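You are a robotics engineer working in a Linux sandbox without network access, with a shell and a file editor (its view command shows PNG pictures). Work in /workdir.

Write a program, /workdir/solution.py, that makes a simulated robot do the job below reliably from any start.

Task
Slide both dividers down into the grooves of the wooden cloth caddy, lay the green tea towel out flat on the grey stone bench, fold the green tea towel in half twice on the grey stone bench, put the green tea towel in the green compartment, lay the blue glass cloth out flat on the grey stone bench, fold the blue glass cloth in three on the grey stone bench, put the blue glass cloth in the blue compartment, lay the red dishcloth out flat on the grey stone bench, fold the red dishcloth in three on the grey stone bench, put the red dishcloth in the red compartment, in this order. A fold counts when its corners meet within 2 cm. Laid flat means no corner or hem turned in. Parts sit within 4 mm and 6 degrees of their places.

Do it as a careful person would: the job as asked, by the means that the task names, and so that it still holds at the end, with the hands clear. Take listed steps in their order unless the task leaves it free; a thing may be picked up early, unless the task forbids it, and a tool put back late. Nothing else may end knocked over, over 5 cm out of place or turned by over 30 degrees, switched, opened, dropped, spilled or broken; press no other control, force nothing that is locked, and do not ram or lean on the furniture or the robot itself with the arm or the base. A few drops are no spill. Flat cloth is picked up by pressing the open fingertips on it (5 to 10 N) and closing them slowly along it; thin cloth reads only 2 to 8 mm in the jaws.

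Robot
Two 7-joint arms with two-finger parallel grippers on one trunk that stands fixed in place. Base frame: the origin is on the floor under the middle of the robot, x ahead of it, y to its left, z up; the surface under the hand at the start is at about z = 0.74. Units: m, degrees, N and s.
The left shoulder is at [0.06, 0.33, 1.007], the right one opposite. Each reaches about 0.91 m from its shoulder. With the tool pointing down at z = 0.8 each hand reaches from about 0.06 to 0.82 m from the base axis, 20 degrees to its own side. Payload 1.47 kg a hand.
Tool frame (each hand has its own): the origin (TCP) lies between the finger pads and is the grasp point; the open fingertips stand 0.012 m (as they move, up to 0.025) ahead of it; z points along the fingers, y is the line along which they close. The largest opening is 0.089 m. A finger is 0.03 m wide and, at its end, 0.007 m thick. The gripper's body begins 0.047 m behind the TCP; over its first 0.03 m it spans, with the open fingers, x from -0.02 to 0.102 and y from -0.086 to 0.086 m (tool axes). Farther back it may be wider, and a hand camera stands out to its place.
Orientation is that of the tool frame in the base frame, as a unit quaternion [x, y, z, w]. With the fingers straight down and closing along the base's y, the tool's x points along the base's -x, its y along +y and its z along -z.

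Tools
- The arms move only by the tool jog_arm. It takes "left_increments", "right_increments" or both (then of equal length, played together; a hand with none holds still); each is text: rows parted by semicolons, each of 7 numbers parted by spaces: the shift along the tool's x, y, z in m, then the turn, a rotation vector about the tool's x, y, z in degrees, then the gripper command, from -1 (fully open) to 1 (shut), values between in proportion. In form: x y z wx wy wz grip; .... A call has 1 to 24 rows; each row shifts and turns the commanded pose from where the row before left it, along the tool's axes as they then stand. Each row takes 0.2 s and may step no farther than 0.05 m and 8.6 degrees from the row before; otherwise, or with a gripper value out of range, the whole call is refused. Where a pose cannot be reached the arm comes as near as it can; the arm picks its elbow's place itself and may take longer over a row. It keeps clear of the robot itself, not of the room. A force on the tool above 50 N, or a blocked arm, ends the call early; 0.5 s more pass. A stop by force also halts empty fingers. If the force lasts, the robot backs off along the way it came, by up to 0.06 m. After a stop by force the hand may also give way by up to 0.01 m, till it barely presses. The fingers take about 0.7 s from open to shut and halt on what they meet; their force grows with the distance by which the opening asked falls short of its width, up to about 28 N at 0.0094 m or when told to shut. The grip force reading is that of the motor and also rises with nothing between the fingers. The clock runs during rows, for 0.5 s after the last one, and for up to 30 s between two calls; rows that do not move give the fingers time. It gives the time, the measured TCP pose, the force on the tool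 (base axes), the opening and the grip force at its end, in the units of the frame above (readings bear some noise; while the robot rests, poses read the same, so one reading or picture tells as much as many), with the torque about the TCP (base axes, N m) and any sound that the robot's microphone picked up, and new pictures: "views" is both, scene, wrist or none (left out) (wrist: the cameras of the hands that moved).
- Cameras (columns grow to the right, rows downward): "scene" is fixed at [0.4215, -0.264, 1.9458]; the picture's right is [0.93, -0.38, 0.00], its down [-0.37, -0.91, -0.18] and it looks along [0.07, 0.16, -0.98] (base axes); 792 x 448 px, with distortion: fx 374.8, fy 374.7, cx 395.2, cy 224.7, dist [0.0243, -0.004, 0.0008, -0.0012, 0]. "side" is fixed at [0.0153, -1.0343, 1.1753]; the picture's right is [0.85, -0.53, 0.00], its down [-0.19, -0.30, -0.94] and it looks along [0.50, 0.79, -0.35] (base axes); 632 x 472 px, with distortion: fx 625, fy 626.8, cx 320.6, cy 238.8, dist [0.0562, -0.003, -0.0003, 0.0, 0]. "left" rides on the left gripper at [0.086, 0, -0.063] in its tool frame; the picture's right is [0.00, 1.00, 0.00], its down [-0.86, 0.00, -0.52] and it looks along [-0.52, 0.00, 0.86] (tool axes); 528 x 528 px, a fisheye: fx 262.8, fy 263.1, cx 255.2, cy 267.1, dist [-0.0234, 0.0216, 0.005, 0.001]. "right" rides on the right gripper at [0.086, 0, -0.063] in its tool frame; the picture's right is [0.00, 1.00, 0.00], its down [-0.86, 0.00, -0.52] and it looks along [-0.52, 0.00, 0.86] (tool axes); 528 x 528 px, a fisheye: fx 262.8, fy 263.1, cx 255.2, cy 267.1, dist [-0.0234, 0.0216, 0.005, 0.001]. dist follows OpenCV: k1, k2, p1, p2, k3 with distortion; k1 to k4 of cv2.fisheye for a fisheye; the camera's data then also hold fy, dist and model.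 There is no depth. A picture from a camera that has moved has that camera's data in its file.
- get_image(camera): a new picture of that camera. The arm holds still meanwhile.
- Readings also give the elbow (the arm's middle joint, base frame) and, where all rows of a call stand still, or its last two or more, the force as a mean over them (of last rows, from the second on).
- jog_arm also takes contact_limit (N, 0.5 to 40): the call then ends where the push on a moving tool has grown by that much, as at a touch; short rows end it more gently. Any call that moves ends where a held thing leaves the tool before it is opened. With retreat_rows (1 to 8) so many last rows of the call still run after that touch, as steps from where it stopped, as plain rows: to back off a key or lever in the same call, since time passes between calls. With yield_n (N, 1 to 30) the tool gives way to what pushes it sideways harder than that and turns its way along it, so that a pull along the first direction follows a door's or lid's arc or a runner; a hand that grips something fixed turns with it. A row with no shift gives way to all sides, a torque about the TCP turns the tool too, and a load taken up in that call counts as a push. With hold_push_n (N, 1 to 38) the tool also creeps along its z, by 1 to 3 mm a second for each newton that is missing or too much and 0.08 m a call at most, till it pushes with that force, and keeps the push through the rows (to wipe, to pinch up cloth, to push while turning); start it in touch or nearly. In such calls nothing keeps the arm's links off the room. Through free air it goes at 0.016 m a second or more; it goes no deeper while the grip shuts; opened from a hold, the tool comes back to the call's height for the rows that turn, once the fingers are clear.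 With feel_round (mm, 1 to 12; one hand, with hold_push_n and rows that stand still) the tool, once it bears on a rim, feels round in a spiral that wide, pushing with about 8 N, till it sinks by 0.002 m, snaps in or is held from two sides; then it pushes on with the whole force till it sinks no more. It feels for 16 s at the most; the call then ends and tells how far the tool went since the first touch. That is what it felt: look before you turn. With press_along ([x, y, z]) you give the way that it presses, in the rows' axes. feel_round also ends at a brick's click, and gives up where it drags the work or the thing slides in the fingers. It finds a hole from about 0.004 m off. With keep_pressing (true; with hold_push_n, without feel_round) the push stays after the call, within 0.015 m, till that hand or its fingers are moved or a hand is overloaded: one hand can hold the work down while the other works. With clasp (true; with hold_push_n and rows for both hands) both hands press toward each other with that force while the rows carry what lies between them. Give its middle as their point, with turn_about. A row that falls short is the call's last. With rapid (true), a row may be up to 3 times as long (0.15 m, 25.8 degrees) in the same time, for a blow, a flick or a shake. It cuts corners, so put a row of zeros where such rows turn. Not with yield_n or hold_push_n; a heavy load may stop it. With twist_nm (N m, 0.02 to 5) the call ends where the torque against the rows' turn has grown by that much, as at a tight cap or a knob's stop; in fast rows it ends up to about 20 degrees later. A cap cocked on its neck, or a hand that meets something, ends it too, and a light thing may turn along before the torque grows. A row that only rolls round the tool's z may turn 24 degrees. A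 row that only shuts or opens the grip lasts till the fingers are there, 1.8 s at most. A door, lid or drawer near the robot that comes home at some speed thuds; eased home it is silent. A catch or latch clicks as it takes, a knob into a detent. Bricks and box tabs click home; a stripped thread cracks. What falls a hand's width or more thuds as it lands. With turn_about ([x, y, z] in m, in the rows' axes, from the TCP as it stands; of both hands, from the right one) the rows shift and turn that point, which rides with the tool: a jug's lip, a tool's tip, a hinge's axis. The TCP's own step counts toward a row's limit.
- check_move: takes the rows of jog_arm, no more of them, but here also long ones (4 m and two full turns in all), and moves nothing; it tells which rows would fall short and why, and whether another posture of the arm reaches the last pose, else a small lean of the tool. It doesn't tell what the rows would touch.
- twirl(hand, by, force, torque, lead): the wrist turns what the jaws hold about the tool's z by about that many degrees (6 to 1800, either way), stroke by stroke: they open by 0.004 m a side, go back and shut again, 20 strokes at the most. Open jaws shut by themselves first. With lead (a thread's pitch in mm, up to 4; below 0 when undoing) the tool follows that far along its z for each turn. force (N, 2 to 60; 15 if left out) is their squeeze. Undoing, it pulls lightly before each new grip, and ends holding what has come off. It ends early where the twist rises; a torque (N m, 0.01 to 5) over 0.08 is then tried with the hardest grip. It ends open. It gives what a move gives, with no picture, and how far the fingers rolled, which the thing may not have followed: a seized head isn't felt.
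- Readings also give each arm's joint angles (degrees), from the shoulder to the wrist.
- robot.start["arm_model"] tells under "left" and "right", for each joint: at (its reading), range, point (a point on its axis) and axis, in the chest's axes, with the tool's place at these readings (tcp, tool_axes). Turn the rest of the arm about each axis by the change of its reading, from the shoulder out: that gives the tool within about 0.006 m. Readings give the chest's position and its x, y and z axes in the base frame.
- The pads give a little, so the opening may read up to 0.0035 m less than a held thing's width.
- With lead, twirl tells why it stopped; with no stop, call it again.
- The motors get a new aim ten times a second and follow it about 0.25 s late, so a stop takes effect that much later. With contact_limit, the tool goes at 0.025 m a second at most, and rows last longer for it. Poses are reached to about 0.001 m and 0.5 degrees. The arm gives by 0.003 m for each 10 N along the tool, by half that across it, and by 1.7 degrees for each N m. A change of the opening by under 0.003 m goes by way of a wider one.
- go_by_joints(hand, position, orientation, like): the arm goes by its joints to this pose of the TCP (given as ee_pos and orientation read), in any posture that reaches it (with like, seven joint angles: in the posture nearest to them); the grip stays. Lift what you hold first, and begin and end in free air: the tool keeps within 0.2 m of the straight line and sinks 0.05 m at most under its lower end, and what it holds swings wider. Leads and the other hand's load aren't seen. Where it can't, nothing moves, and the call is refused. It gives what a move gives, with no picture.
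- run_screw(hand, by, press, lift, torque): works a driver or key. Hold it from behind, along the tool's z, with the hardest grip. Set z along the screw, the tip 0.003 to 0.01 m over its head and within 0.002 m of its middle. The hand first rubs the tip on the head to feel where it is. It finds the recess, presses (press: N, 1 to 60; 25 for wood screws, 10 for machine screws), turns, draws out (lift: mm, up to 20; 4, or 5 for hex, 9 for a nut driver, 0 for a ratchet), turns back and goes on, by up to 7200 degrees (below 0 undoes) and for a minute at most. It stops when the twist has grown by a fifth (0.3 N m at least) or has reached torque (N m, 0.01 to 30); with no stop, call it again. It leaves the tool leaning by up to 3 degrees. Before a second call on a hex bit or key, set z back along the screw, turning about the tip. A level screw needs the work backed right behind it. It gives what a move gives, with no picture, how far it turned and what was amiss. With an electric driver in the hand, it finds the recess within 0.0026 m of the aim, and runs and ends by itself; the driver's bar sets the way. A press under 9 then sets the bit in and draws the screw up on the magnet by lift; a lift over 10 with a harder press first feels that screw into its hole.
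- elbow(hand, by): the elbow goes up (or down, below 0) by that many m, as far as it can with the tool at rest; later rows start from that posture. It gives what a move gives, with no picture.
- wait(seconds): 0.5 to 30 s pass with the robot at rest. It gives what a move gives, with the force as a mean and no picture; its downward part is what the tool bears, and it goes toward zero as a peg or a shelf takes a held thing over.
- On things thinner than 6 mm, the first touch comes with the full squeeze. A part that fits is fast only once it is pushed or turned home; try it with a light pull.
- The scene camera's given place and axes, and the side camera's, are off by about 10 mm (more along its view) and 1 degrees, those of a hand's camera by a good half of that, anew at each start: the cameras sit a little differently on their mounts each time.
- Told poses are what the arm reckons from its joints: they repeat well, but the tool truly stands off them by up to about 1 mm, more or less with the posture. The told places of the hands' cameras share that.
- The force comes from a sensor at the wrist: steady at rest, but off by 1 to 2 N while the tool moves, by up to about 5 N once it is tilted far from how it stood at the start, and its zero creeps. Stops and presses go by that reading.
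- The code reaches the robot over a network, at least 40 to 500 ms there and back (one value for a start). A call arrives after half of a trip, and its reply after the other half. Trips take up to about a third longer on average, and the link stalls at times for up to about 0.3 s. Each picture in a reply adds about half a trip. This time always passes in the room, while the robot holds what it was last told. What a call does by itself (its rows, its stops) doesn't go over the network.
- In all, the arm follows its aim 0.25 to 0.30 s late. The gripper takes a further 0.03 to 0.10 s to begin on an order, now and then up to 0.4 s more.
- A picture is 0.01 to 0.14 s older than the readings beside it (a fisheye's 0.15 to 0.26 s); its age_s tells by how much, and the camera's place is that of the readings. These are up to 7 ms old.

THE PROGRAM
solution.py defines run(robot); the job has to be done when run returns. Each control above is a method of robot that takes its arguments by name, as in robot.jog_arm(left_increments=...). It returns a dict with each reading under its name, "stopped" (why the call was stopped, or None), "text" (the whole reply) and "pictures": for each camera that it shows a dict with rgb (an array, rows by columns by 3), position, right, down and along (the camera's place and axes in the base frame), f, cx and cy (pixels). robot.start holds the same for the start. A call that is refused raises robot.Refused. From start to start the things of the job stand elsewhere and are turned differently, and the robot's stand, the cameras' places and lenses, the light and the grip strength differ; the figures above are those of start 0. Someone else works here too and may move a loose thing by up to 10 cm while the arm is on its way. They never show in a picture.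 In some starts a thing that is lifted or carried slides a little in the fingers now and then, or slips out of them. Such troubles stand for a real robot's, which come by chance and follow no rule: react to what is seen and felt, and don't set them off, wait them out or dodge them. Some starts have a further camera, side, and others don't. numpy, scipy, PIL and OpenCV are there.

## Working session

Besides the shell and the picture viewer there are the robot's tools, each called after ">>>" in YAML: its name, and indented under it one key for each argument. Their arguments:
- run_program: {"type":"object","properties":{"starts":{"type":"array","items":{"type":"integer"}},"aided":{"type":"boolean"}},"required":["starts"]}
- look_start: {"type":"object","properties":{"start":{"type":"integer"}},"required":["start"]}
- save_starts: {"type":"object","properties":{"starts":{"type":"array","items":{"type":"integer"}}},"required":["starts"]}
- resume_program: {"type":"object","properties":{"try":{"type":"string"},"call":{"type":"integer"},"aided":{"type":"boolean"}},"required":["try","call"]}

Start 0 reads:
time_s: 0.0
left_ee_pos: [0.4875, 0.2454, 1.002]
left_orientation: [0.001, 1.0, 0.0, 0.002]
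left_contact_force: [0.0, 0.0, 0.0]
left_wrist_torque: [0.0, 0.0, 0.0]
left_finger_gap: 0.0887
left_finger_force: 0.0
left_joint angles: [79.3, -17.7, -61.4, 119.1, -16.6, 70.2, -155.3]
left_elbow: [0.0931, 0.4031, 1.2939]
right_ee_pos: [0.4087, -0.2158, 1.0713]
right_orientation: [-0.002, 1.0, 0.0, 0.002]
right_contact_force: [0.0, 0.0, 0.0]
right_wrist_torque: [0.0, 0.0, 0.0]
right_finger_gap: 0.0887
right_finger_force: 0.0
right_joint angles: [78.5, -34.6, -44.6, 120.2, -23.7, 86.1, -139.1]
right_elbow: [0.0689, -0.4701, 1.2689]
chest position: [-0.0, 0.0001, 1.007]
chest axes: [[1.0, 0.0004, 0.0], [-0.0004, 1.0, 0.0], [0.0, 0.0, 1.0]]
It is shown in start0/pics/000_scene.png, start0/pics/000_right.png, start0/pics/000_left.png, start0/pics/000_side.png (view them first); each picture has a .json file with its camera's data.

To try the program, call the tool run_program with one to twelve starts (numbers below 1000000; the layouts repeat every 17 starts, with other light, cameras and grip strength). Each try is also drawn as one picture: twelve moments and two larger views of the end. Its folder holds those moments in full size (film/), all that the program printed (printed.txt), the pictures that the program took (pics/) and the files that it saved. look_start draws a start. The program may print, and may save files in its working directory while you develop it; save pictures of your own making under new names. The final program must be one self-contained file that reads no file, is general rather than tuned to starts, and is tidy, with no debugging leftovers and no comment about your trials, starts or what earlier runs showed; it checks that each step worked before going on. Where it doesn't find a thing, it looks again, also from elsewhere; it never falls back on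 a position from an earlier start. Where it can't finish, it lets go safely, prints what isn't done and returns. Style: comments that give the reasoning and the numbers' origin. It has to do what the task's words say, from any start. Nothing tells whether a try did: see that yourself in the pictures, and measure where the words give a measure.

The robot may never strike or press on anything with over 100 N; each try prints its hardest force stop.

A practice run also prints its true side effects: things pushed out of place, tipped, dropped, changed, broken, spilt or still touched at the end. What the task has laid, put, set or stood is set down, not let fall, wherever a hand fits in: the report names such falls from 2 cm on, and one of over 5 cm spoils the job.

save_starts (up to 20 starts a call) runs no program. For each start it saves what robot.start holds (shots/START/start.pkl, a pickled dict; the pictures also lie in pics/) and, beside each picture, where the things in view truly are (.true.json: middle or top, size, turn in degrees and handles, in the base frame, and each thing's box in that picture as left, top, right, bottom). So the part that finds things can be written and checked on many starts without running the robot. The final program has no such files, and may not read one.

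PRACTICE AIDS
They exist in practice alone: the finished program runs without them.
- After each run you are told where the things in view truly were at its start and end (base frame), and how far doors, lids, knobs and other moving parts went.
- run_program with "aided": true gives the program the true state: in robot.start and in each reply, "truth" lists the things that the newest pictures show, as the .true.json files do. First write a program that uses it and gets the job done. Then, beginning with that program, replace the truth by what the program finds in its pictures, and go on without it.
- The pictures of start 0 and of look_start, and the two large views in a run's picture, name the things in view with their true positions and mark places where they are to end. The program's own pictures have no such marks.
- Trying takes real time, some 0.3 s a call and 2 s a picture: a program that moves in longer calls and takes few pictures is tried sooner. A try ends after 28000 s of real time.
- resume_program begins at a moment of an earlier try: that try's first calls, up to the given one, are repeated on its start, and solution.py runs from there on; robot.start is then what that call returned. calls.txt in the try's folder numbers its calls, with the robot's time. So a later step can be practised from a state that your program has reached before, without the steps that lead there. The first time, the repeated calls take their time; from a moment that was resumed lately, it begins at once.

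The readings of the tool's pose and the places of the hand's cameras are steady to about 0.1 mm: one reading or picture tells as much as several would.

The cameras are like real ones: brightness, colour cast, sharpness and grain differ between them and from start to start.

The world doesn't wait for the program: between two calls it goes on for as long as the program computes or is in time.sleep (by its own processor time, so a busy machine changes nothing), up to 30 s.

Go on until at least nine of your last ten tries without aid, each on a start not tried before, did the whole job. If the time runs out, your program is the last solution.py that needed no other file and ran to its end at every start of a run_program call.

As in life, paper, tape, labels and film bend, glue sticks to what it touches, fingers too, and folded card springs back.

```bash
cd /workdir; ls -laR . | head -50; cat start0/pics/*.json; nproc; free -g; python3 -V
```

```text
.:
total 16
drwxr-xr-x  4 agent agent 4096 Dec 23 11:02 .
drwxr-xr-x 22 root  root  4096 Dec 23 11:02 ..
drwxr-xr-x  2 agent agent 4096 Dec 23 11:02 pics
drwxr-xr-x  3 agent agent 4096 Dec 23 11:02 start0

./pics:
total 8
drwxr-xr-x 2 agent agent 4096 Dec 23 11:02 .
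drwxr-xr-x 4 agent agent 4096 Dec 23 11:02 ..

./start0:
total 12
drwxr-xr-x 3 agent agent 4096 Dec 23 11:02 .
drwxr-xr-x 4 agent agent 4096 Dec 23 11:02 ..
drwxr-xr-x 2 agent agent 4096 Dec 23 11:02 pics

./start0/pics:
total 1496
drwxr-xr-x 2 agent agent   4096 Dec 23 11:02 .
drwxr-xr-x 3 agent agent   4096 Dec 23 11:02 ..
-rw-r--r-- 1 agent agent    269 Jan  1  1970 000_left.json
-rw-r--r-- 1 agent agent 400983 Jan  1  1970 000_left.png
-rw-r--r-- 1 agent agent    268 Jan  1  1970 000_right.json
-rw-r--r-- 1 agent agent 380294 Jan  1  1970 000_right.png
-rw-r--r-- 1 agent agent    273 Jan  1  1970 000_scene.json
-rw-r--r-- 1 agent agent 391908 Jan  1  1970 000_scene.png
-rw-r--r-- 1 agent agent    274 Jan  1  1970 000_side.json
-rw-r--r-- 1 agent agent 330315 Jan  1  1970 000_side.png
{"position": [0.4016, 0.2455, 1.0651], "right": [0.0025, 1.0, -0.0004], "down": [0.855, -0.0019, 0.5186], "along": [0.5186, -0.0016, -0.855], "f": 262.8, "cx": 255.2, "cy": 267.1, "fy": 263.1, "dist": [-0.0234, 0.0216, 0.005, 0.001], "model": "fisheye", "age_s": 0.213}{"position": [0.3225, -0.2172, 1.1339], "right": [-0.003, 1.0, -0.0001], "down": [0.855, 0.0026, 0.5188], "along": [0.5188, 0.0014, -0.855], "f": 262.8, "cx": 255.2, "cy": 267.1, "fy": 263.1, "dist": [-0.0234, 0.0216, 0.005, 0.001], "model": "fisheye", "age_s": 0.211}{"position": [0.4215, -0.264, 1.9458], "right": [0.925, -0.38, 0.0], "down": [-0.3741, -0.9105, -0.1762], "along": [0.0669, 0.1629, -0.9844], "f": 374.8, "cx": 395.2, "cy": 224.7, "fy": 374.7, "dist": [0.0243, -0.004, 0.0008, -0.0012, 0], "model": "radial", "age_s": 0.097}{"position": [0.0153, -1.0343, 1.1753], "right": [0.8484, -0.5293, 0.0], "down": [-0.1851, -0.2967, -0.9369], "along": [0.4959, 0.7948, -0.3497], "f": 625.0, "cx": 320.6, "cy": 238.8, "fy": 626.8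, "dist": [0.0562, -0.003, -0.0003, 0.0, 0], "model": "radial", "age_s": 0.112}2
               total        used        free      shared  buff/cache   available
Mem:               3           0           3           0           0           3
Swap:              0           0           0
Python 3.13.15
```

View /workdir/start0/pics/000_scene.png

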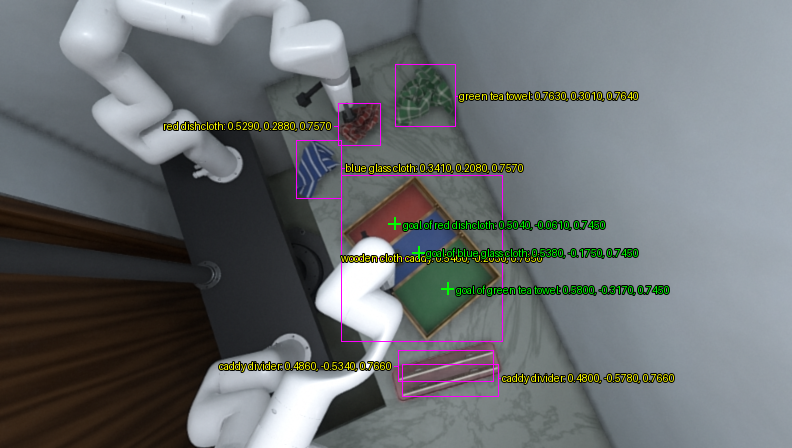

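View /workdir/start0/pics/000_right.png

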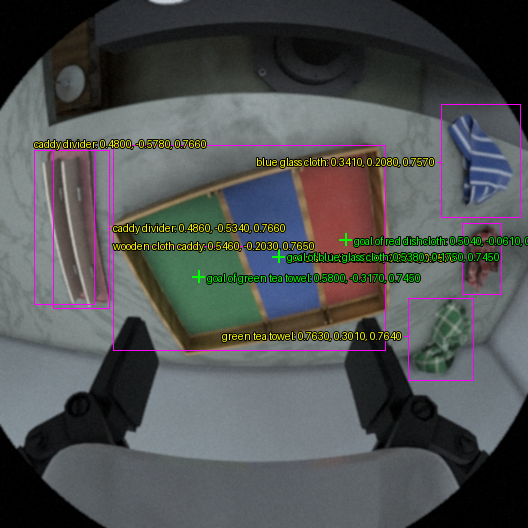

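View /workdir/start0/pics/000_left.png

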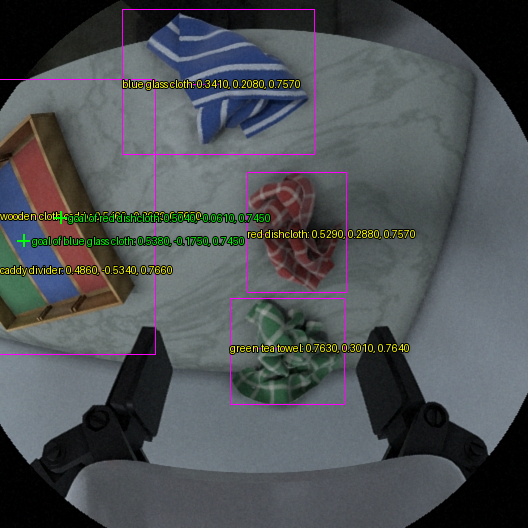

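View /workdir/start0/pics/000_side.png

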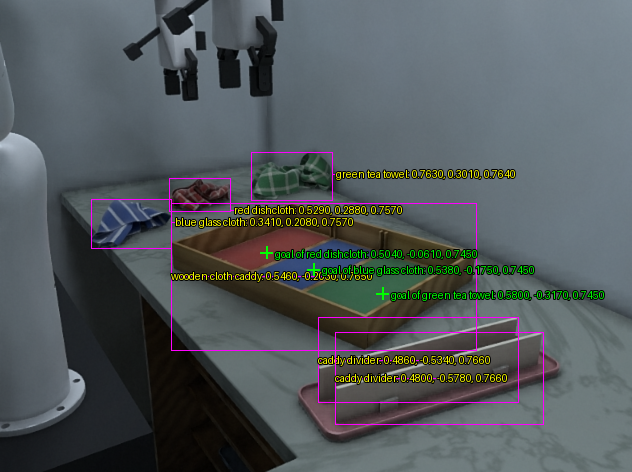

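>>> save_starts:
  starts: [0,1,2,3,4,5,6,7,8,9,10,11,12,13,14,15,16]

```text
shots/0: start.pkl, pics/000_scene.true.json, pics/000_right.true.json, pics/000_left.true.json, pics/000_side.true.json
shots/1: start.pkl, pics/000_scene.true.json, pics/000_right.true.json, pics/000_left.true.json, pics/000_side.true.json
shots/2: start.pkl, pics/000_scene.true.json, pics/000_right.true.json, pics/000_left.true.json, pics/000_side.true.json
shots/3: start.pkl, pics/000_scene.true.json, pics/000_right.true.json, pics/000_left.true.json, pics/000_side.true.json
shots/4: start.pkl, pics/000_scene.true.json, pics/000_right.true.json, pics/000_left.true.json, pics/000_side.true.json
shots/5: start.pkl, pics/000_scene.true.json, pics/000_right.true.json, pics/000_left.true.json, pics/000_side.true.json
shots/6: start.pkl, pics/000_scene.true.json, pics/000_right.true.json, pics/000_left.true.json, pics/000_side.true.json
shots/7: start.pkl, pics/000_scene.true.json, pics/000_right.true.json, pics/000_left.true.json, pics/000_side.true.json
shots/8: start.pkl, pics/000_scene.true.json, pics/000_right.true.json, pics/000_left.true.json, pics/000_side.true.json
shots/9: start.pkl, pics/000_scene.true.json, pics/000_right.true.json, pics/000_left.true.json, pics/000_side.true.json
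shots/10: start.pkl, pics/000_scene.true.json, pics/000_right.true.json, pics/000_left.true.json, pics/000_side.true.json
shots/11: start.pkl, pics/000_scene.true.json, pics/000_right.true.json, pics/000_left.true.json, pics/000_side.true.json
shots/12: start.pkl, pics/000_scene.true.json, pics/000_right.true.json, pics/000_left.true.json, pics/000_side.true.json
shots/13: start.pkl, pics/000_scene.true.json, pics/000_right.true.json, pics/000_left.true.json, pics/000_side.true.json
shots/14: start.pkl, pics/000_scene.true.json, pics/000_right.true.json, pics/000_left.true.json, pics/000_side.true.json
shots/15: start.pkl, pics/000_scene.true.json, pics/000_right.true.json, pics/000_left.true.json, pics/000_side.true.json
shots/16: start.pkl, pics/000_scene.true.json, pics/000_right.true.json, pics/000_left.true.json, pics/000_side.true.json
```

```bash
cd /workdir; ls shots/0 shots/0/pics; cat shots/0/pics/000_scene.true.json; echo; python3 -c "
import pickle
d=pickle.load(open('shots/0/start.pkl','rb'))
for k,v in d.items():
    if k=='pictures':
        for c,p in v.items(): print(c,{a:(b if a!='rgb' else b.shape) for a,b in p.items()})
    else: print(k,repr(v))
"; pip list 2>/dev/null
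```

```text
shots/0:
pics
start.pkl

shots/0/pics:
000_left.json
000_left.png
000_left.true.json
000_right.json
000_right.png
000_right.true.json
000_scene.json
000_scene.png
000_scene.true.json
000_side.json
000_side.png
000_side.true.json
{"time_s": 0.0, "things": [{"name": "wooden cloth caddy", "centre": [0.546, -0.203, 0.765], "size": [0.304, 0.42, 0.05], "yaw": -163.0, "tilt": 0, "foot_top_z": [0.74, 0.79], "box": [341, 175, 502, 341]}, {"name": "caddy divider", "centre": [0.486, -0.534, 0.766], "size": [0.289, 0.005, 0.045], "yaw": -7.0, "tilt": 0, "foot_top_z": [0.744, 0.789], "box": [398, 350, 493, 381]}, {"name": "caddy divider", "centre": [0.48, -0.578, 0.766], "size": [0.289, 0.005, 0.045], "yaw": -7.0, "tilt": 0, "foot_top_z": [0.744, 0.789], "box": [402, 364, 498, 396]}, {"name": "green tea towel", "centre": [0.763, 0.301, 0.764], "corners": [[0.647, 0.249, 0.756], [0.83, 0.199, 0.766], [0.837, 0.417, 0.741], [0.704, 0.357, 0.743]], "top_z": 0.822, "own_corners": [[0.704, 0.357, 0.743], [0.692, 0.221, 0.741], [0.823, 0.194, 0.78], [0.837, 0.417, 0.741]], "lies_open": 0.24, "box": [395, 64, 455, 126]}, {"name": "grey stone bench", "top": [0.562, -0.4, 0.74], "size": [1.888, 0.564], "yaw": -90.0}, {"name": "green compartment", "top": [0.58, -0.317, 0.745], "size": [0.288, 0.17], "yaw": -163.0}, {"name": "blue glass cloth", "centre": [0.341, 0.208, 0.757], "corners": [[0.251, 0.151, 0.749], [0.288, 0.109, 0.741], [0.42, 0.175, 0.761], [0.365, 0.3, 0.751]], "top_z": 0.79, "own_corners": [[0.416, 0.229, 0.741], [0.42, 0.175, 0.761], [0.259, 0.141, 0.732], [0.378, 0.173, 0.763]], "lies_open": 0.28, "box": [296, 140, 341, 198]}, {"name": "blue compartment", "top": [0.538, -0.175, 0.745], "size": [0.288, 0.112], "yaw": -163.0}, {"name": "red dishcloth", "centre": [0.529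, 0.288, 0.757], "corners": [[0.456, 0.287, 0.748], [0.492, 0.231, 0.744], [0.621, 0.323, 0.764], [0.513, 0.356, 0.755]], "top_z": 0.793, "own_corners": [[0.539, 0.296, 0.741], [0.503, 0.258, 0.741], [0.513, 0.356, 0.755], [0.588, 0.328, 0.741]], "lies_open": 0.21, "box": [338, 103, 380, 145]}, {"name": "red compartment", "top": [0.504, -0.061, 0.745], "size": [0.288, 0.112], "yaw": -163.0}]}
stopped None
text 'time_s: 0.0\nleft_ee_pos: [0.4875, 0.2454, 1.002]\nleft_orientation: [0.001, 1.0, 0.0, 0.002]\nleft_contact_force: [0.0, 0.0, 0.0]\nleft_wrist_torque: [0.0, 0.0, 0.0]\nleft_finger_gap: 0.0887\nleft_finger_force: 0.0\nleft_joint angles: [79.3, -17.7, -61.4, 119.1, -16.6, 70.2, -155.3]\nleft_elbow: [0.0931, 0.4031, 1.2939]\nright_ee_pos: [0.4087, -0.2158, 1.0713]\nright_orientation: [-0.002, 1.0, 0.0, 0.002]\nright_contact_force: [0.0, 0.0, 0.0]\nright_wrist_torque: [0.0, 0.0, 0.0]\nright_finger_gap: 0.0887\nright_finger_force: 0.0\nright_joint angles: [78.5, -34.6, -44.6, 120.2, -23.7, 86.1, -139.1]\nright_elbow: [0.0689, -0.4701, 1.2689]\nchest position: [-0.0, 0.0001, 1.007]\nchest axes: [[1.0, 0.0004, 0.0], [-0.0004, 1.0, 0.0], [0.0, 0.0, 1.0]]'
time_s 0.0
left_ee_pos [0.4875, 0.2454, 1.002]
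left_orientation [0.001, 1.0, 0.0, 0.002]
left_contact_force [0.0, 0.0, 0.0]
left_wrist_torque [0.0, 0.0, 0.0]
left_finger_gap 0.0887
left_finger_force 0.0
left_joint angles [79.3, -17.7, -61.4, 119.1, -16.6, 70.2, -155.3]
left_elbow [0.0931, 0.4031, 1.2939]
right_ee_pos [0.4087, -0.2158, 1.0713]
right_orientation [-0.002, 1.0, 0.0, 0.002]
right_contact_force [0.0, 0.0, 0.0]
right_wrist_torque [0.0, 0.0, 0.0]
right_finger_gap 0.0887
right_finger_force 0.0
right_joint angles [78.5, -34.6, -44.6, 120.2, -23.7, 86.1, -139.1]
right_elbow [0.0689, -0.4701, 1.2689]
chest position [-0.0, 0.0001, 1.007]
chest axes [[1.0, 0.0004, 0.0], [-0.0004, 1.0, 0.0], [0.0, 0.0, 1.0]]
scene {'position': array([ 0.4215, -0.264 ,  1.9458]), 'right': array([ 0.925, -0.38 ,  0.   ]), 'down': array([-0.3741, -0.9105, -0.1762]), 'along': array([ 0.0669,  0.1629, -0.9844]), 'f': 374.8, 'cx': 395.2, 'cy': 224.7, 'fy': 374.7, 'dist': array([ 0.0243, -0.004 ,  0.0008, -0.0012,  0.    ]), 'model': 'radial', 'age_s': 0.097, 'rgb': (448, 792, 3)}
right {'position': array([ 0.3225, -0.2172,  1.1339]), 'right': array([-3.e-03,  1.e+00, -1.e-04]), 'down': array([0.855 , 0.0026, 0.5188]), 'along': array([ 0.5188,  0.0014, -0.855 ]), 'f': 262.8, 'cx': 255.2, 'cy': 267.1, 'fy': 263.1, 'dist': array([-0.0234,  0.0216,  0.005 ,  0.001 ]), 'model': 'fisheye', 'age_s': 0.211, 'rgb': (528, 528, 3)}
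left {'position': array([0.4016, 0.2455, 1.0651]), 'right': array([ 2.5e-03,  1.0e+00, -4.0e-04]), 'down': array([ 0.855 , -0.0019,  0.5186]), 'along': array([ 0.5186, -0.0016, -0.855 ]), 'f': 262.8, 'cx': 255.2, 'cy': 267.1, 'fy': 263.1, 'dist': array([-0.0234,  0.0216,  0.005 ,  0.001 ]), 'model': 'fisheye', 'age_s': 0.213, 'rgb': (528, 528, 3)}
side {'position': array([ 0.0153, -1.0343,  1.1753]), 'right': array([ 0.8484, -0.5293,  0.    ]), 'down': array([-0.1851, -0.2967, -0.9369]), 'along': array([ 0.4959,  0.7948, -0.3497]), 'f': 625.0, 'cx': 320.6, 'cy': 238.8, 'fy': 626.8, 'dist': array([ 0.0562, -0.003 , -0.0003,  0.    ,  0.    ]), 'model': 'radial', 'age_s': 0.112, 'rgb': (472, 632, 3)}
arm_model {'left': {'at': [79.28, -17.75, -61.39, 119.14, -16.59, 70.21, -155.28], 'range': [[-175.0, 175.0], [-116.0, 118.0], [-175.0, 175.0], [-3.0, 181.0], [-175.0, 175.0], [-95.0, 178.0], [-175.0, 175.0]], 'point': [[0.06, 0.33, 0.0], [0.06, 0.33, 0.0], [0.0434, 0.4178, 0.2791], [0.0931, 0.4028, 0.2867], [0.4179, 0.2772, 0.2415], [0.4179, 0.2772, 0.2415], [0.4872, 0.2453, 0.1447]], 'axis': [[0.0, 0.0, -1.0], [0.9825, 0.186, 0.0], [0.0567, -0.2995, -0.9524], [0.315, 0.9106, -0.2676], [-0.8551, 0.3946, 0.3363], [0.4194, 0.9078, 0.0013], [-0.0028, -0.0002, 1.0]], 'slides': [False, False, False, False, False, False, False], 'tcp': [0.4876, 0.2453, -0.0051], 'tool_axes': [[-1.0, 0.0014, -0.0028], [0.0014, 1.0, 0.0002], [0.0028, 0.0002, -1.0]]}, 'right': {'at': [78.53, -34.61, -44.61, 120.2, -23.66, 86.15, -139.15], 'range': [[-175.0, 175.0], [-116.0, 118.0], [-175.0, 175.0], [-3.0, 181.0], [-175.0, 175.0], [-95.0, 178.0], [-175.0, 175.0]], 'point': [[0.06, -0.33, 0.0], [0.06, -0.33, 0.0], [0.0269, -0.4931, 0.2412], [0.0692, -0.4703, 0.2624], [0.3507, -0.2661, 0.3111], [0.3507,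 -0.2661, 0.3111], [0.4083, -0.2161, 0.2143]], 'axis': [[0.0, 0.0, 1.0], [-0.98, 0.1989, 0.0], [-0.1129, -0.5566, 0.8231], [-0.5827, 0.7081, 0.3989], [0.7524, 0.6555, -0.0647], [-0.657, 0.7539, -0.0017], [0.003, 0.0004, -1.0]], 'slides': [False, False, False, False, False, False, False], 'tcp': [0.4087, -0.2161, 0.0645], 'tool_axes': [[-1.0, -0.0038, -0.003], [-0.0038, 1.0, 0.0004], [0.003, 0.0004, -1.0]]}}
```

```bash
cd /workdir; python3 -c "
import json,glob,pickle
for s in range(17):
    T={}
    for c in ['scene','left','right','side']:
        try: t=json.load(open(f'shots/{s}/pics/000_{c}.true.json'))
        except Exception as e: print('no',c); continue
        for th in t['things']:
            T[(th['name'],str(th.get('centre',th.get('top'))))]=th
    d=pickle.load(open(f'shots/{s}/start.pkl','rb'))
    print('==',s,d['left_ee_pos'],d['right_ee_pos'],d['chest position'],d['chest axes'][0],'scene',d['pictures']['scene']['position'],d['pictures']['scene']['f'],d['pictures']['scene']['rgb'].shape, d['pictures']['left']['rgb'].shape,d['pictures']['left']['f'],d['pictures']['left']['model'])
    for k,th in T.items():
        print('  ',th['name'],{a:b for a,b in th.items() if a not in('name','box','corners','own_corners','tilt')})
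"
python3 -c "
import cv2,numpy as np,scipy,PIL
print(cv2.__version__,np.__version__,scipy.__version__)
ims=[cv2.imread(f'/workdir/shots/{s}/pics/000_scene.png') for s in range(17)]
ims=[cv2.resize(i,(792,448)) for i in ims]
ims.append(ims[0]*0)
for k in range(3):
    cv2.imwrite(f'/tmp/m{k}.png',np.vstack([np.hstack(ims[k*6+2*r:k*6+2*r+2]) for r in range(3)]))
"; python3 -c "import mujoco" ; python3 -c "import numba"; python3 -c "import matplotlib"; which gcc g++ cc clang
```

```text
== 0 [0.4875, 0.2454, 1.002] [0.4087, -0.2158, 1.0713] [-0.0, 0.0001, 1.007] [1.0, 0.0004, 0.0] scene [ 0.4215 -0.264   1.9458] 374.8 (448, 792, 3) (528, 528, 3) 262.8 fisheye
   wooden cloth caddy {'centre': [0.546, -0.203, 0.765], 'size': [0.304, 0.42, 0.05], 'yaw': -163.0, 'foot_top_z': [0.74, 0.79]}
   caddy divider {'centre': [0.486, -0.534, 0.766], 'size': [0.289, 0.005, 0.045], 'yaw': -7.0, 'foot_top_z': [0.744, 0.789]}
   caddy divider {'centre': [0.48, -0.578, 0.766], 'size': [0.289, 0.005, 0.045], 'yaw': -7.0, 'foot_top_z': [0.744, 0.789]}
   green tea towel {'centre': [0.763, 0.301, 0.764], 'top_z': 0.822, 'lies_open': 0.24}
   grey stone bench {'top': [0.562, -0.4, 0.74], 'size': [1.888, 0.564], 'yaw': -90.0}
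   green compartment {'top': [0.58, -0.317, 0.745], 'size': [0.288, 0.17], 'yaw': -163.0}
   blue glass cloth {'centre': [0.341, 0.208, 0.757], 'top_z': 0.79, 'lies_open': 0.28}
   blue compartment {'top': [0.538, -0.175, 0.745], 'size': [0.288, 0.112], 'yaw': -163.0}
   red dishcloth {'centre': [0.529, 0.288, 0.757], 'top_z': 0.793, 'lies_open': 0.21}
   red compartment {'top': [0.504, -0.061, 0.745], 'size': [0.288, 0.112], 'yaw': -163.0}
== 1 [0.4355, 0.1565, 1.0565] [0.4198, -0.261, 1.0948] [0.0002, -0.0002, 1.007] [1.0, 0.0004, 0.0] scene [ 0.7466 -0.4465  1.8786] 326.5 (448, 792, 3) (528, 528, 3) 262.8 fisheye
   wooden cloth caddy {'centre': [0.595, -0.265, 0.765], 'size': [0.304, 0.42, 0.05], 'yaw': 76.0, 'foot_top_z': [0.74, 0.79]}
   caddy divider {'centre': [0.586, -0.548, 0.766], 'size': [0.289, 0.005, 0.045], 'yaw': 5.0, 'foot_top_z': [0.744, 0.789]}
   caddy divider {'centre': [0.59, -0.592, 0.766], 'size': [0.289, 0.005, 0.045], 'yaw': 5.0, 'foot_top_z': [0.744, 0.789]}
   green tea towel {'centre': [0.837, 0.264, 0.765], 'top_z': 0.824, 'lies_open': 0.22}
   grey stone bench {'top': [0.612, -0.4, 0.74], 'size': [1.888, 0.564], 'yaw': -90.0}
   green compartment {'top': [0.479, -0.237, 0.745], 'size': [0.288, 0.17], 'yaw': 76.0}
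   blue glass cloth {'centre': [0.405, 0.259, 0.758], 'top_z': 0.798, 'lies_open': 0.27}
   blue compartment {'top': [0.622, -0.272, 0.745], 'size': [0.288, 0.112], 'yaw': 76.0}
   red dishcloth {'centre': [0.582, 0.325, 0.755], 'top_z': 0.799, 'lies_open': 0.45}
   red compartment {'top': [0.738, -0.3, 0.745], 'size': [0.288, 0.112], 'yaw': 76.0}
== 2 [0.4446, 0.1281, 0.9905] [0.4091, -0.2172, 1.0584] [0.0, -0.0, 1.007] [1.0, 0.0004, 0.0] scene [0.5531 0.3831 2.2202] 591.5 (448, 792, 3) (528, 528, 3) 262.8 fisheye
   wooden cloth caddy {'centre': [0.461, -0.295, 0.765], 'size': [0.304, 0.42, 0.05], 'yaw': 90.0, 'foot_top_z': [0.74, 0.79]}
   caddy divider {'centre': [0.52, -0.55, 0.766], 'size': [0.289, 0.005, 0.045], 'yaw': 12.0, 'foot_top_z': [0.744, 0.789]}
   caddy divider {'centre': [0.529, -0.593, 0.766], 'size': [0.289, 0.005, 0.045], 'yaw': 12.0, 'foot_top_z': [0.744, 0.789]}
   green tea towel {'centre': [0.717, 0.273, 0.762], 'top_z': 0.798, 'lies_open': 0.23}
   grey stone bench {'top': [0.512, -0.4, 0.74], 'size': [1.888, 0.564], 'yaw': -90.0}
   green compartment {'top': [0.342, -0.295, 0.745], 'size': [0.288, 0.17], 'yaw': 90.0}
   blue glass cloth {'centre': [0.308, 0.249, 0.758], 'top_z': 0.791, 'lies_open': 0.26}
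   blue compartment {'top': [0.49, -0.295, 0.745], 'size': [0.288, 0.112], 'yaw': 90.0}
   red dishcloth {'centre': [0.471, 0.232, 0.755], 'top_z': 0.798, 'lies_open': 0.38}
   red compartment {'top': [0.609, -0.296, 0.745], 'size': [0.288, 0.112], 'yaw': 90.0}
== 3 [0.4299, 0.1716, 1.0216] [0.442, -0.2379, 1.0938] [0.0001, -0.0001, 1.0069] [1.0, 0.0004, 0.0] scene [0.5821 0.3297 2.2482] 591.5 (448, 792, 3) (528, 528, 3) 262.8 fisheye
   wooden cloth caddy {'centre': [0.539, -0.272, 0.765], 'size': [0.304, 0.42, 0.05], 'yaw': -99.0, 'foot_top_z': [0.74, 0.79]}
   caddy divider {'centre': [0.508, -0.55, 0.766], 'size': [0.289, 0.005, 0.045], 'yaw': -5.0, 'foot_top_z': [0.744, 0.789]}
   caddy divider {'centre': [0.504, -0.594, 0.766], 'size': [0.289, 0.005, 0.045], 'yaw': -5.0, 'foot_top_z': [0.744, 0.789]}
   green tea towel {'centre': [0.714, 0.261, 0.763], 'top_z': 0.806, 'lies_open': 0.21}
   grey stone bench {'top': [0.512, -0.4, 0.74], 'size': [1.888, 0.564], 'yaw': -90.0}
   green compartment {'top': [0.657, -0.291, 0.745], 'size': [0.288, 0.17], 'yaw': -99.0}
   blue glass cloth {'centre': [0.283, 0.278, 0.757], 'top_z': 0.793, 'lies_open': 0.32}
   blue compartment {'top': [0.511, -0.267, 0.745], 'size': [0.288, 0.112], 'yaw': -99.0}
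   red dishcloth {'centre': [0.467, 0.277, 0.757], 'top_z': 0.793, 'lies_open': 0.39}
   red compartment {'top': [0.394, -0.248, 0.745], 'size': [0.288, 0.112], 'yaw': -99.0}
== 4 [0.3526, 0.1701, 1.0941] [0.4456, -0.1264, 1.0564] [0.0001, 0.0, 1.0069] [1.0, 0.0, 0.0] scene [ 0.6436 -0.3798  1.8823] 385.6 (448, 792, 3) (528, 528, 3) 262.8 fisheye
   wooden cloth caddy {'centre': [0.514, -0.204, 0.765], 'size': [0.304, 0.42, 0.05], 'yaw': -96.0, 'foot_top_z': [0.74, 0.79]}
   caddy divider {'centre': [0.445, -0.486, 0.766], 'size': [0.289, 0.005, 0.045], 'yaw': -17.0, 'foot_top_z': [0.744, 0.789]}
   caddy divider {'centre': [0.433, -0.528, 0.766], 'size': [0.289, 0.005, 0.045], 'yaw': -17.0, 'foot_top_z': [0.744, 0.789]}
   green tea towel {'centre': [0.715, 0.341, 0.763], 'top_z': 0.823, 'lies_open': 0.23}
   grey stone bench {'top': [0.512, -0.35, 0.74], 'size': [1.888, 0.564], 'yaw': -90.0}
   green compartment {'top': [0.632, -0.216, 0.745], 'size': [0.288, 0.17], 'yaw': -96.0}
   blue glass cloth {'centre': [0.307, 0.288, 0.757], 'top_z': 0.796, 'lies_open': 0.3}
   blue compartment {'top': [0.485, -0.201, 0.745], 'size': [0.288, 0.112], 'yaw': -96.0}
   red dishcloth {'centre': [0.468, 0.406, 0.755], 'top_z': 0.792, 'lies_open': 0.37}
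   red compartment {'top': [0.367, -0.189, 0.745], 'size': [0.288, 0.112], 'yaw': -96.0}
== 5 [0.4209, 0.1929, 1.0321] [0.3755, -0.1114, 1.0933] [-0.0001, -0.0001, 1.0069] [1.0, 0.0, 0.0] scene [0.5155 0.2895 1.9026] 424.3 (448, 792, 3) (528, 528, 3) 262.8 fisheye
   wooden cloth caddy {'centre': [0.522, -0.198, 0.765], 'size': [0.304, 0.42, 0.05], 'yaw': 106.0, 'foot_top_z': [0.74, 0.79]}
   caddy divider {'centre': [0.533, -0.502, 0.766], 'size': [0.289, 0.005, 0.045], 'yaw': -19.0, 'foot_top_z': [0.744, 0.789]}
   caddy divider {'centre': [0.518, -0.544, 0.766], 'size': [0.289, 0.005, 0.045], 'yaw': -19.0, 'foot_top_z': [0.744, 0.789]}
   green tea towel {'centre': [0.721, 0.4, 0.76], 'top_z': 0.803, 'lies_open': 0.27}
   grey stone bench {'top': [0.512, -0.35, 0.74], 'size': [1.888, 0.564], 'yaw': -90.0}
   green compartment {'top': [0.408, -0.231, 0.745], 'size': [0.288, 0.17], 'yaw': 106.0}
   blue glass cloth {'centre': [0.279, 0.34, 0.755], 'top_z': 0.792, 'lies_open': 0.31}
   blue compartment {'top': [0.549, -0.19, 0.745], 'size': [0.288, 0.112], 'yaw': 106.0}
   red dishcloth {'centre': [0.471, 0.318, 0.757], 'top_z': 0.797, 'lies_open': 0.32}
   red compartment {'top': [0.664, -0.158, 0.745], 'size': [0.288, 0.112], 'yaw': 106.0}
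== 6 [0.3821, 0.0858, 1.0857] [0.4417, -0.3168, 1.0154] [-0.0001, 0.0002, 1.0069] [1.0, 0.0004, 0.0] scene [ 0.5695 -0.1435  1.9672] 553.7 (448, 792, 3) (528, 528, 3) 262.8 fisheye
   wooden cloth caddy {'centre': [0.544, -0.365, 0.765], 'size': [0.304, 0.42, 0.05], 'yaw': -95.0, 'foot_top_z': [0.74, 0.79]}
   caddy divider {'centre': [0.508, -0.602, 0.766], 'size': [0.289, 0.005, 0.045], 'yaw': -5.0, 'foot_top_z': [0.744, 0.789]}
   caddy divider {'centre': [0.504, -0.646, 0.766], 'size': [0.289, 0.005, 0.045], 'yaw': -5.0, 'foot_top_z': [0.744, 0.789]}
   green tea towel {'centre': [0.768, 0.199, 0.765], 'top_z': 0.841, 'lies_open': 0.22}
   grey stone bench {'top': [0.562, -0.45, 0.74], 'size': [1.888, 0.564], 'yaw': -90.0}
   green compartment {'top': [0.662, -0.375, 0.745], 'size': [0.288, 0.17], 'yaw': -95.0}
   blue glass cloth {'centre': [0.326, 0.271, 0.748], 'top_z': 0.783, 'lies_open': 0.37}
   blue compartment {'top': [0.515, -0.363, 0.745], 'size': [0.288, 0.112], 'yaw': -95.0}
   red dishcloth {'centre': [0.533, 0.182, 0.757], 'top_z': 0.798, 'lies_open': 0.35}
   red compartment {'top': [0.396, -0.353, 0.745], 'size': [0.288, 0.112], 'yaw': -95.0}
   pink tray {'centre': [0.506, -0.624, 0.749], 'size': [0.1, 0.33, 0.018], 'yaw': -95.0, 'foot_top_z': [0.74, 0.758]}
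== 7 [0.4482, 0.1155, 1.0063] [0.4228, -0.1881, 1.0822] [0.0001, -0.0001, 1.007] [1.0, 0.0004, 0.0] scene [0.4583 0.1602 1.9381] 409.5 (448, 792, 3) (528, 528, 3) 262.8 fisheye
   wooden cloth caddy {'centre': [0.525, -0.223, 0.765], 'size': [0.304, 0.42, 0.05], 'yaw': 73.0, 'foot_top_z': [0.74, 0.79]}
   caddy divider {'centre': [0.42, -0.539, 0.766], 'size': [0.289, 0.005, 0.045], 'yaw': -5.0, 'foot_top_z': [0.744, 0.789]}
   caddy divider {'centre': [0.416, -0.583, 0.766], 'size': [0.289, 0.005, 0.045], 'yaw': -5.0, 'foot_top_z': [0.744, 0.789]}
   green tea towel {'centre': [0.716, 0.271, 0.763], 'top_z': 0.804, 'lies_open': 0.26}
   grey stone bench {'top': [0.512, -0.4, 0.74], 'size': [1.888, 0.564], 'yaw': -90.0}
   green compartment {'top': [0.411, -0.189, 0.745], 'size': [0.288, 0.17], 'yaw': 73.0}
   blue glass cloth {'centre': [0.299, 0.246, 0.764], 'top_z': 0.814, 'lies_open': 0.3}
   blue compartment {'top': [0.552, -0.232, 0.745], 'size': [0.288, 0.112], 'yaw': 73.0}
   red dishcloth {'centre': [0.479, 0.288, 0.757], 'top_z': 0.793, 'lies_open': 0.21}
   red compartment {'top': [0.666, -0.267, 0.745], 'size': [0.288, 0.112], 'yaw': 73.0}
== 8 [0.4405, 0.1422, 0.9851] [0.4405, -0.2528, 1.0212] [0.0, -0.0, 1.0071] [1.0, 0.0004, 0.0] scene [0.3402 0.04   2.3002] 554.1 (448, 792, 3) (528, 528, 3) 262.8 fisheye
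   wooden cloth caddy {'centre': [0.544, -0.26, 0.765], 'size': [0.304, 0.42, 0.05], 'yaw': -95.0, 'foot_top_z': [0.74, 0.79]}
   caddy divider {'centre': [0.535, -0.541, 0.766], 'size': [0.289, 0.005, 0.045], 'yaw': 0.0, 'foot_top_z': [0.744, 0.789]}
   caddy divider {'centre': [0.535, -0.585, 0.766], 'size': [0.289, 0.005, 0.045], 'yaw': 0.0, 'foot_top_z': [0.744, 0.789]}
   green tea towel {'centre': [0.726, 0.265, 0.762], 'top_z': 0.81, 'lies_open': 0.23}
   grey stone bench {'top': [0.512, -0.4, 0.74], 'size': [1.888, 0.564], 'yaw': -90.0}
   green compartment {'top': [0.663, -0.269, 0.745], 'size': [0.288, 0.17], 'yaw': -95.0}
   blue glass cloth {'centre': [0.248, 0.3, 0.718], 'top_z': 0.78, 'lies_open': 0.44}
   blue compartment {'top': [0.516, -0.258, 0.745], 'size': [0.288, 0.112], 'yaw': -95.0}
   red dishcloth {'centre': [0.5, 0.317, 0.758], 'top_z': 0.801, 'lies_open': 0.33}
   red compartment {'top': [0.397, -0.248, 0.745], 'size': [0.288, 0.112], 'yaw': -95.0}
   pink tray {'centre': [0.535, -0.563, 0.749], 'size': [0.1, 0.33, 0.018], 'yaw': -90.0, 'foot_top_z': [0.74, 0.758]}
== 9 [0.4639, 0.1732, 1.0522] [0.3556, -0.6003, 1.0792] [-0.0, 0.0, 1.0069] [1.0, 0.0004, 0.0] scene [ 0.5073 -0.4449  1.925 ] 393.6 (448, 792, 3) (528, 528, 3) 262.8 fisheye
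   wooden cloth caddy {'centre': [0.573, -0.252, 0.765], 'size': [0.304, 0.42, 0.05], 'yaw': 100.0, 'foot_top_z': [0.74, 0.79]}
   caddy divider {'centre': [0.514, -0.501, 0.766], 'size': [0.289, 0.005, 0.045], 'yaw': 1.0, 'foot_top_z': [0.744, 0.789]}
   caddy divider {'centre': [0.514, -0.545, 0.766], 'size': [0.289, 0.005, 0.045], 'yaw': 1.0, 'foot_top_z': [0.744, 0.789]}
   green tea towel {'centre': [0.69, 0.319, 0.76], 'top_z': 0.805, 'lies_open': 0.17}
   grey stone bench {'top': [0.562, -0.35, 0.74], 'size': [1.888, 0.564], 'yaw': -90.0}
   green compartment {'top': [0.455, -0.272, 0.745], 'size': [0.288, 0.17], 'yaw': 100.0}
   blue glass cloth {'centre': [0.343, 0.323, 0.756], 'top_z': 0.783, 'lies_open': 0.32}
   blue compartment {'top': [0.601, -0.247, 0.745], 'size': [0.288, 0.112], 'yaw': 100.0}
   red dishcloth {'centre': [0.529, 0.338, 0.757], 'top_z': 0.793, 'lies_open': 0.21}
   red compartment {'top': [0.718, -0.227, 0.745], 'size': [0.288, 0.112], 'yaw': 100.0}
   pink tray {'centre': [0.514, -0.523, 0.749], 'size': [0.1, 0.33, 0.018], 'yaw': -89.0, 'foot_top_z': [0.74, 0.758]}
== 10 [0.515, 0.1958, 0.9868] [0.4341, -0.1605, 1.0362] [0.0001, -0.0, 1.0069] [1.0, 0.0004, 0.0] scene [0.4394 0.2744 2.2735] 550.5 (448, 792, 3) (528, 528, 3) 262.8 fisheye
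   wooden cloth caddy {'centre': [0.528, -0.267, 0.765], 'size': [0.304, 0.42, 0.05], 'yaw': -91.0, 'foot_top_z': [0.74, 0.79]}
   caddy divider {'centre': [0.478, -0.5, 0.766], 'size': [0.289, 0.005, 0.045], 'yaw': 8.0, 'foot_top_z': [0.744, 0.789]}
   caddy divider {'centre': [0.484, -0.543, 0.766], 'size': [0.289, 0.005, 0.045], 'yaw': 8.0, 'foot_top_z': [0.744, 0.789]}
   green tea towel {'centre': [0.708, 0.344, 0.765], 'top_z': 0.833, 'lies_open': 0.25}
   grey stone bench {'top': [0.512, -0.35, 0.74], 'size': [1.888, 0.564], 'yaw': -90.0}
   green compartment {'top': [0.647, -0.268, 0.745], 'size': [0.288, 0.17], 'yaw': -91.0}
   blue glass cloth {'centre': [0.308, 0.288, 0.759], 'top_z': 0.796, 'lies_open': 0.26}
   blue compartment {'top': [0.5, -0.266, 0.745], 'size': [0.288, 0.112], 'yaw': -91.0}
   red dishcloth {'centre': [0.476, 0.328, 0.757], 'top_z': 0.794, 'lies_open': 0.33}
   red compartment {'top': [0.381, -0.265, 0.745], 'size': [0.288, 0.112], 'yaw': -91.0}
== 11 [0.4367, 0.1529, 1.0089] [0.3506, -0.6055, 1.0861] [-0.0, 0.0002, 1.007] [1.0, 0.0004, 0.0] scene [0.5857 0.2022 1.9337] 400.3 (448, 792, 3) (528, 528, 3) 262.8 fisheye
   wooden cloth caddy {'centre': [0.618, -0.291, 0.765], 'size': [0.304, 0.42, 0.05], 'yaw': -90.0, 'foot_top_z': [0.74, 0.79]}
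   caddy divider {'centre': [0.547, -0.499, 0.766], 'size': [0.289, 0.005, 0.045], 'yaw': -1.0, 'foot_top_z': [0.744, 0.789]}
   caddy divider {'centre': [0.547, -0.543, 0.766], 'size': [0.289, 0.005, 0.045], 'yaw': -1.0, 'foot_top_z': [0.744, 0.789]}
   green tea towel {'centre': [0.804, 0.331, 0.766], 'top_z': 0.81, 'lies_open': 0.23}
   grey stone bench {'top': [0.612, -0.35, 0.74], 'size': [1.888, 0.564], 'yaw': -90.0}
   green compartment {'top': [0.737, -0.292, 0.745], 'size': [0.288, 0.17], 'yaw': -90.0}
   blue glass cloth {'centre': [0.391, 0.319, 0.758], 'top_z': 0.788, 'lies_open': 0.28}
   blue compartment {'top': [0.59, -0.291, 0.745], 'size': [0.288, 0.112], 'yaw': -90.0}
   red dishcloth {'centre': [0.579, 0.338, 0.757], 'top_z': 0.793, 'lies_open': 0.21}
   red compartment {'top': [0.471, -0.291, 0.745], 'size': [0.288, 0.112], 'yaw': -90.0}
   pink tray {'centre': [0.547, -0.521, 0.749], 'size': [0.1, 0.33, 0.018], 'yaw': -91.0, 'foot_top_z': [0.74, 0.758]}
== 12 [0.3705, 0.1268, 1.0873] [0.3946, -0.2425, 1.0938] [-0.0001, 0.0, 1.007] [1.0, 0.0004, 0.0] scene [ 0.3203 -0.4231  1.9199] 369.2 (448, 792, 3) (528, 528, 3) 262.8 fisheye
   wooden cloth caddy {'centre': [0.474, -0.321, 0.765], 'size': [0.304, 0.42, 0.05], 'yaw': -97.0, 'foot_top_z': [0.74, 0.79]}
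   caddy divider {'centre': [0.457, -0.551, 0.766], 'size': [0.289, 0.005, 0.045], 'yaw': 3.0, 'foot_top_z': [0.744, 0.789]}
   caddy divider {'centre': [0.46, -0.595, 0.766], 'size': [0.289, 0.005, 0.045], 'yaw': 3.0, 'foot_top_z': [0.744, 0.789]}
   green tea towel {'centre': [0.721, 0.303, 0.762], 'top_z': 0.811, 'lies_open': 0.24}
   grey stone bench {'top': [0.512, -0.4, 0.74], 'size': [1.888, 0.564], 'yaw': -90.0}
   green compartment {'top': [0.592, -0.336, 0.745], 'size': [0.288, 0.17], 'yaw': -97.0}
   blue glass cloth {'centre': [0.295, 0.266, 0.755], 'top_z': 0.803, 'lies_open': 0.28}
   blue compartment {'top': [0.446, -0.317, 0.745], 'size': [0.288, 0.112], 'yaw': -97.0}
   red dishcloth {'centre': [0.476, 0.263, 0.761], 'top_z': 0.802, 'lies_open': 0.27}
   red compartment {'top': [0.328, -0.302, 0.745], 'size': [0.288, 0.112], 'yaw': -97.0}
== 13 [0.4312, 0.251, 1.0277] [0.4359, -0.1555, 1.0698] [0.0002, 0.0002, 1.0069] [1.0, 0.0004, 0.0] scene [0.6227 0.0784 2.2841] 591.5 (448, 792, 3) (528, 528, 3) 262.8 fisheye
   wooden cloth caddy {'centre': [0.588, -0.175, 0.765], 'size': [0.304, 0.42, 0.05], 'yaw': -94.0, 'foot_top_z': [0.74, 0.79]}
   caddy divider {'centre': [0.512, -0.485, 0.766], 'size': [0.289, 0.005, 0.045], 'yaw': -4.0, 'foot_top_z': [0.744, 0.789]}
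   caddy divider {'centre': [0.509, -0.529, 0.766], 'size': [0.289, 0.005, 0.045], 'yaw': -4.0, 'foot_top_z': [0.744, 0.789]}
   green tea towel {'centre': [0.828, 0.322, 0.764], 'top_z': 0.81, 'lies_open': 0.22}
   grey stone bench {'top': [0.612, -0.35, 0.74], 'size': [1.888, 0.564], 'yaw': -90.0}
   green compartment {'top': [0.707, -0.184, 0.745], 'size': [0.288, 0.17], 'yaw': -94.0}
   blue glass cloth {'centre': [0.405, 0.293, 0.759], 'top_z': 0.797, 'lies_open': 0.27}
   blue compartment {'top': [0.56, -0.173, 0.745], 'size': [0.288, 0.112], 'yaw': -94.0}
   red dishcloth {'centre': [0.575, 0.32, 0.754], 'top_z': 0.794, 'lies_open': 0.41}
   red compartment {'top': [0.441, -0.164, 0.745], 'size': [0.288, 0.112], 'yaw': -94.0}
== 14 [0.4853, 0.198, 0.9934] [0.4111, -0.2129, 1.0409] [0.0001, -0.0001, 1.0071] [1.0, 0.0004, 0.0] scene [ 0.3078 -0.648   2.2021] 488.2 (448, 792, 3) (528, 528, 3) 262.8 fisheye
   wooden cloth caddy {'centre': [0.495, -0.319, 0.765], 'size': [0.304, 0.42, 0.05], 'yaw': -84.0, 'foot_top_z': [0.74, 0.79]}
   caddy divider {'centre': [0.437, -0.546, 0.766], 'size': [0.289, 0.005, 0.045], 'yaw': -1.0, 'foot_top_z': [0.744, 0.789]}
   caddy divider {'centre': [0.436, -0.59, 0.766], 'size': [0.289, 0.005, 0.045], 'yaw': -1.0, 'foot_top_z': [0.744, 0.789]}
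   green tea towel {'centre': [0.721, 0.304, 0.77], 'top_z': 0.854, 'lies_open': 0.21}
   grey stone bench {'top': [0.512, -0.4, 0.74], 'size': [1.888, 0.564], 'yaw': -90.0}
   green compartment {'top': [0.613, -0.307, 0.745], 'size': [0.288, 0.17], 'yaw': -84.0}
   blue glass cloth {'centre': [0.27, 0.293, 0.748], 'top_z': 0.79, 'lies_open': 0.34}
   blue compartment {'top': [0.467, -0.322, 0.745], 'size': [0.288, 0.112], 'yaw': -84.0}
   red dishcloth {'centre': [0.478, 0.296, 0.756], 'top_z': 0.793, 'lies_open': 0.35}
   red compartment {'top': [0.348, -0.334, 0.745], 'size': [0.288, 0.112], 'yaw': -84.0}
== 15 [0.449, 0.1102, 1.037] [0.4506, -0.217, 1.0843] [0.0, -0.0, 1.0069] [1.0, 0.0004, 0.0] scene [0.4849 0.2316 1.9221] 426.7 (448, 792, 3) (528, 528, 3) 262.8 fisheye
   wooden cloth caddy {'centre': [0.64, -0.311, 0.765], 'size': [0.304, 0.42, 0.05], 'yaw': -82.0, 'foot_top_z': [0.74, 0.79]}
   caddy divider {'centre': [0.51, -0.553, 0.766], 'size': [0.289, 0.005, 0.045], 'yaw': 0.0, 'foot_top_z': [0.744, 0.789]}
   caddy divider {'centre': [0.51, -0.597, 0.766], 'size': [0.289, 0.005, 0.045], 'yaw': 0.0, 'foot_top_z': [0.744, 0.789]}
   green tea towel {'centre': [0.818, 0.333, 0.761], 'top_z': 0.799, 'lies_open': 0.25}
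   grey stone bench {'top': [0.612, -0.4, 0.74], 'size': [1.888, 0.564], 'yaw': -90.0}
   green compartment {'top': [0.758, -0.294, 0.745], 'size': [0.288, 0.17], 'yaw': -82.0}
   blue glass cloth {'centre': [0.383, 0.23, 0.759], 'top_z': 0.802, 'lies_open': 0.25}
   blue compartment {'top': [0.612, -0.316, 0.745], 'size': [0.288, 0.112], 'yaw': -82.0}
   red dishcloth {'centre': [0.572, 0.242, 0.754], 'top_z': 0.791, 'lies_open': 0.4}
   red compartment {'top': [0.494, -0.333, 0.745], 'size': [0.288, 0.112], 'yaw': -82.0}
== 16 [0.4299, 0.1714, 1.0697] [0.4744, -0.267, 1.0132] [0.0, 0.0001, 1.0069] [1.0, 0.0004, 0.0] scene [0.6545 0.3705 2.199 ] 590.5 (448, 792, 3) (528, 528, 3) 262.8 fisheye
   wooden cloth caddy {'centre': [0.418, -0.272, 0.765], 'size': [0.304, 0.42, 0.05], 'yaw': -179.0, 'foot_top_z': [0.74, 0.79]}
   caddy divider {'centre': [0.445, -0.553, 0.766], 'size': [0.289, 0.005, 0.045], 'yaw': -3.0, 'foot_top_z': [0.744, 0.789]}
   caddy divider {'centre': [0.442, -0.597, 0.766], 'size': [0.289, 0.005, 0.045], 'yaw': -3.0, 'foot_top_z': [0.744, 0.789]}
   green tea towel {'centre': [0.714, 0.254, 0.761], 'top_z': 0.821, 'lies_open': 0.24}
   grey stone bench {'top': [0.512, -0.4, 0.74], 'size': [1.888, 0.564], 'yaw': -90.0}
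   green compartment {'top': [0.42, -0.391, 0.745], 'size': [0.288, 0.17], 'yaw': -179.0}
   blue glass cloth {'centre': [0.275, 0.226, 0.758], 'top_z': 0.789, 'lies_open': 0.29}
   blue compartment {'top': [0.418, -0.244, 0.745], 'size': [0.288, 0.112], 'yaw': -179.0}
   red dishcloth {'centre': [0.499, 0.241, 0.757], 'top_z': 0.793, 'lies_open': 0.38}
   red compartment {'top': [0.416, -0.125, 0.745], 'size': [0.288, 0.112], 'yaw': -179.0}
   pink tray {'centre': [0.443, -0.575, 0.749], 'size': [0.1, 0.33, 0.018], 'yaw': -93.0, 'foot_top_z': [0.74, 0.758]}
4.12.0 2.3.5 1.16.1Traceback (most recent call last):
  File "<string>", line 1, in <module>
    import numba
ModuleNotFoundError: No module named 'numba'
Traceback (most recent call last):
  File "<string>", line 1, in <module>
    import matplotlib
ModuleNotFoundError: No module named 'matplotlib'
which: no gcc in (/usr/local/sbin:/usr/local/bin:/usr/sbin:/usr/bin:/sbin:/bin)
which: no g++ in (/usr/local/sbin:/usr/local/bin:/usr/sbin:/usr/bin:/sbin:/bin)
which: no cc in (/usr/local/sbin:/usr/local/bin:/usr/sbin:/usr/bin:/sbin:/bin)
which: no clang in (/usr/local/sbin:/usr/local/bin:/usr/sbin:/usr/bin:/sbin:/bin)
```

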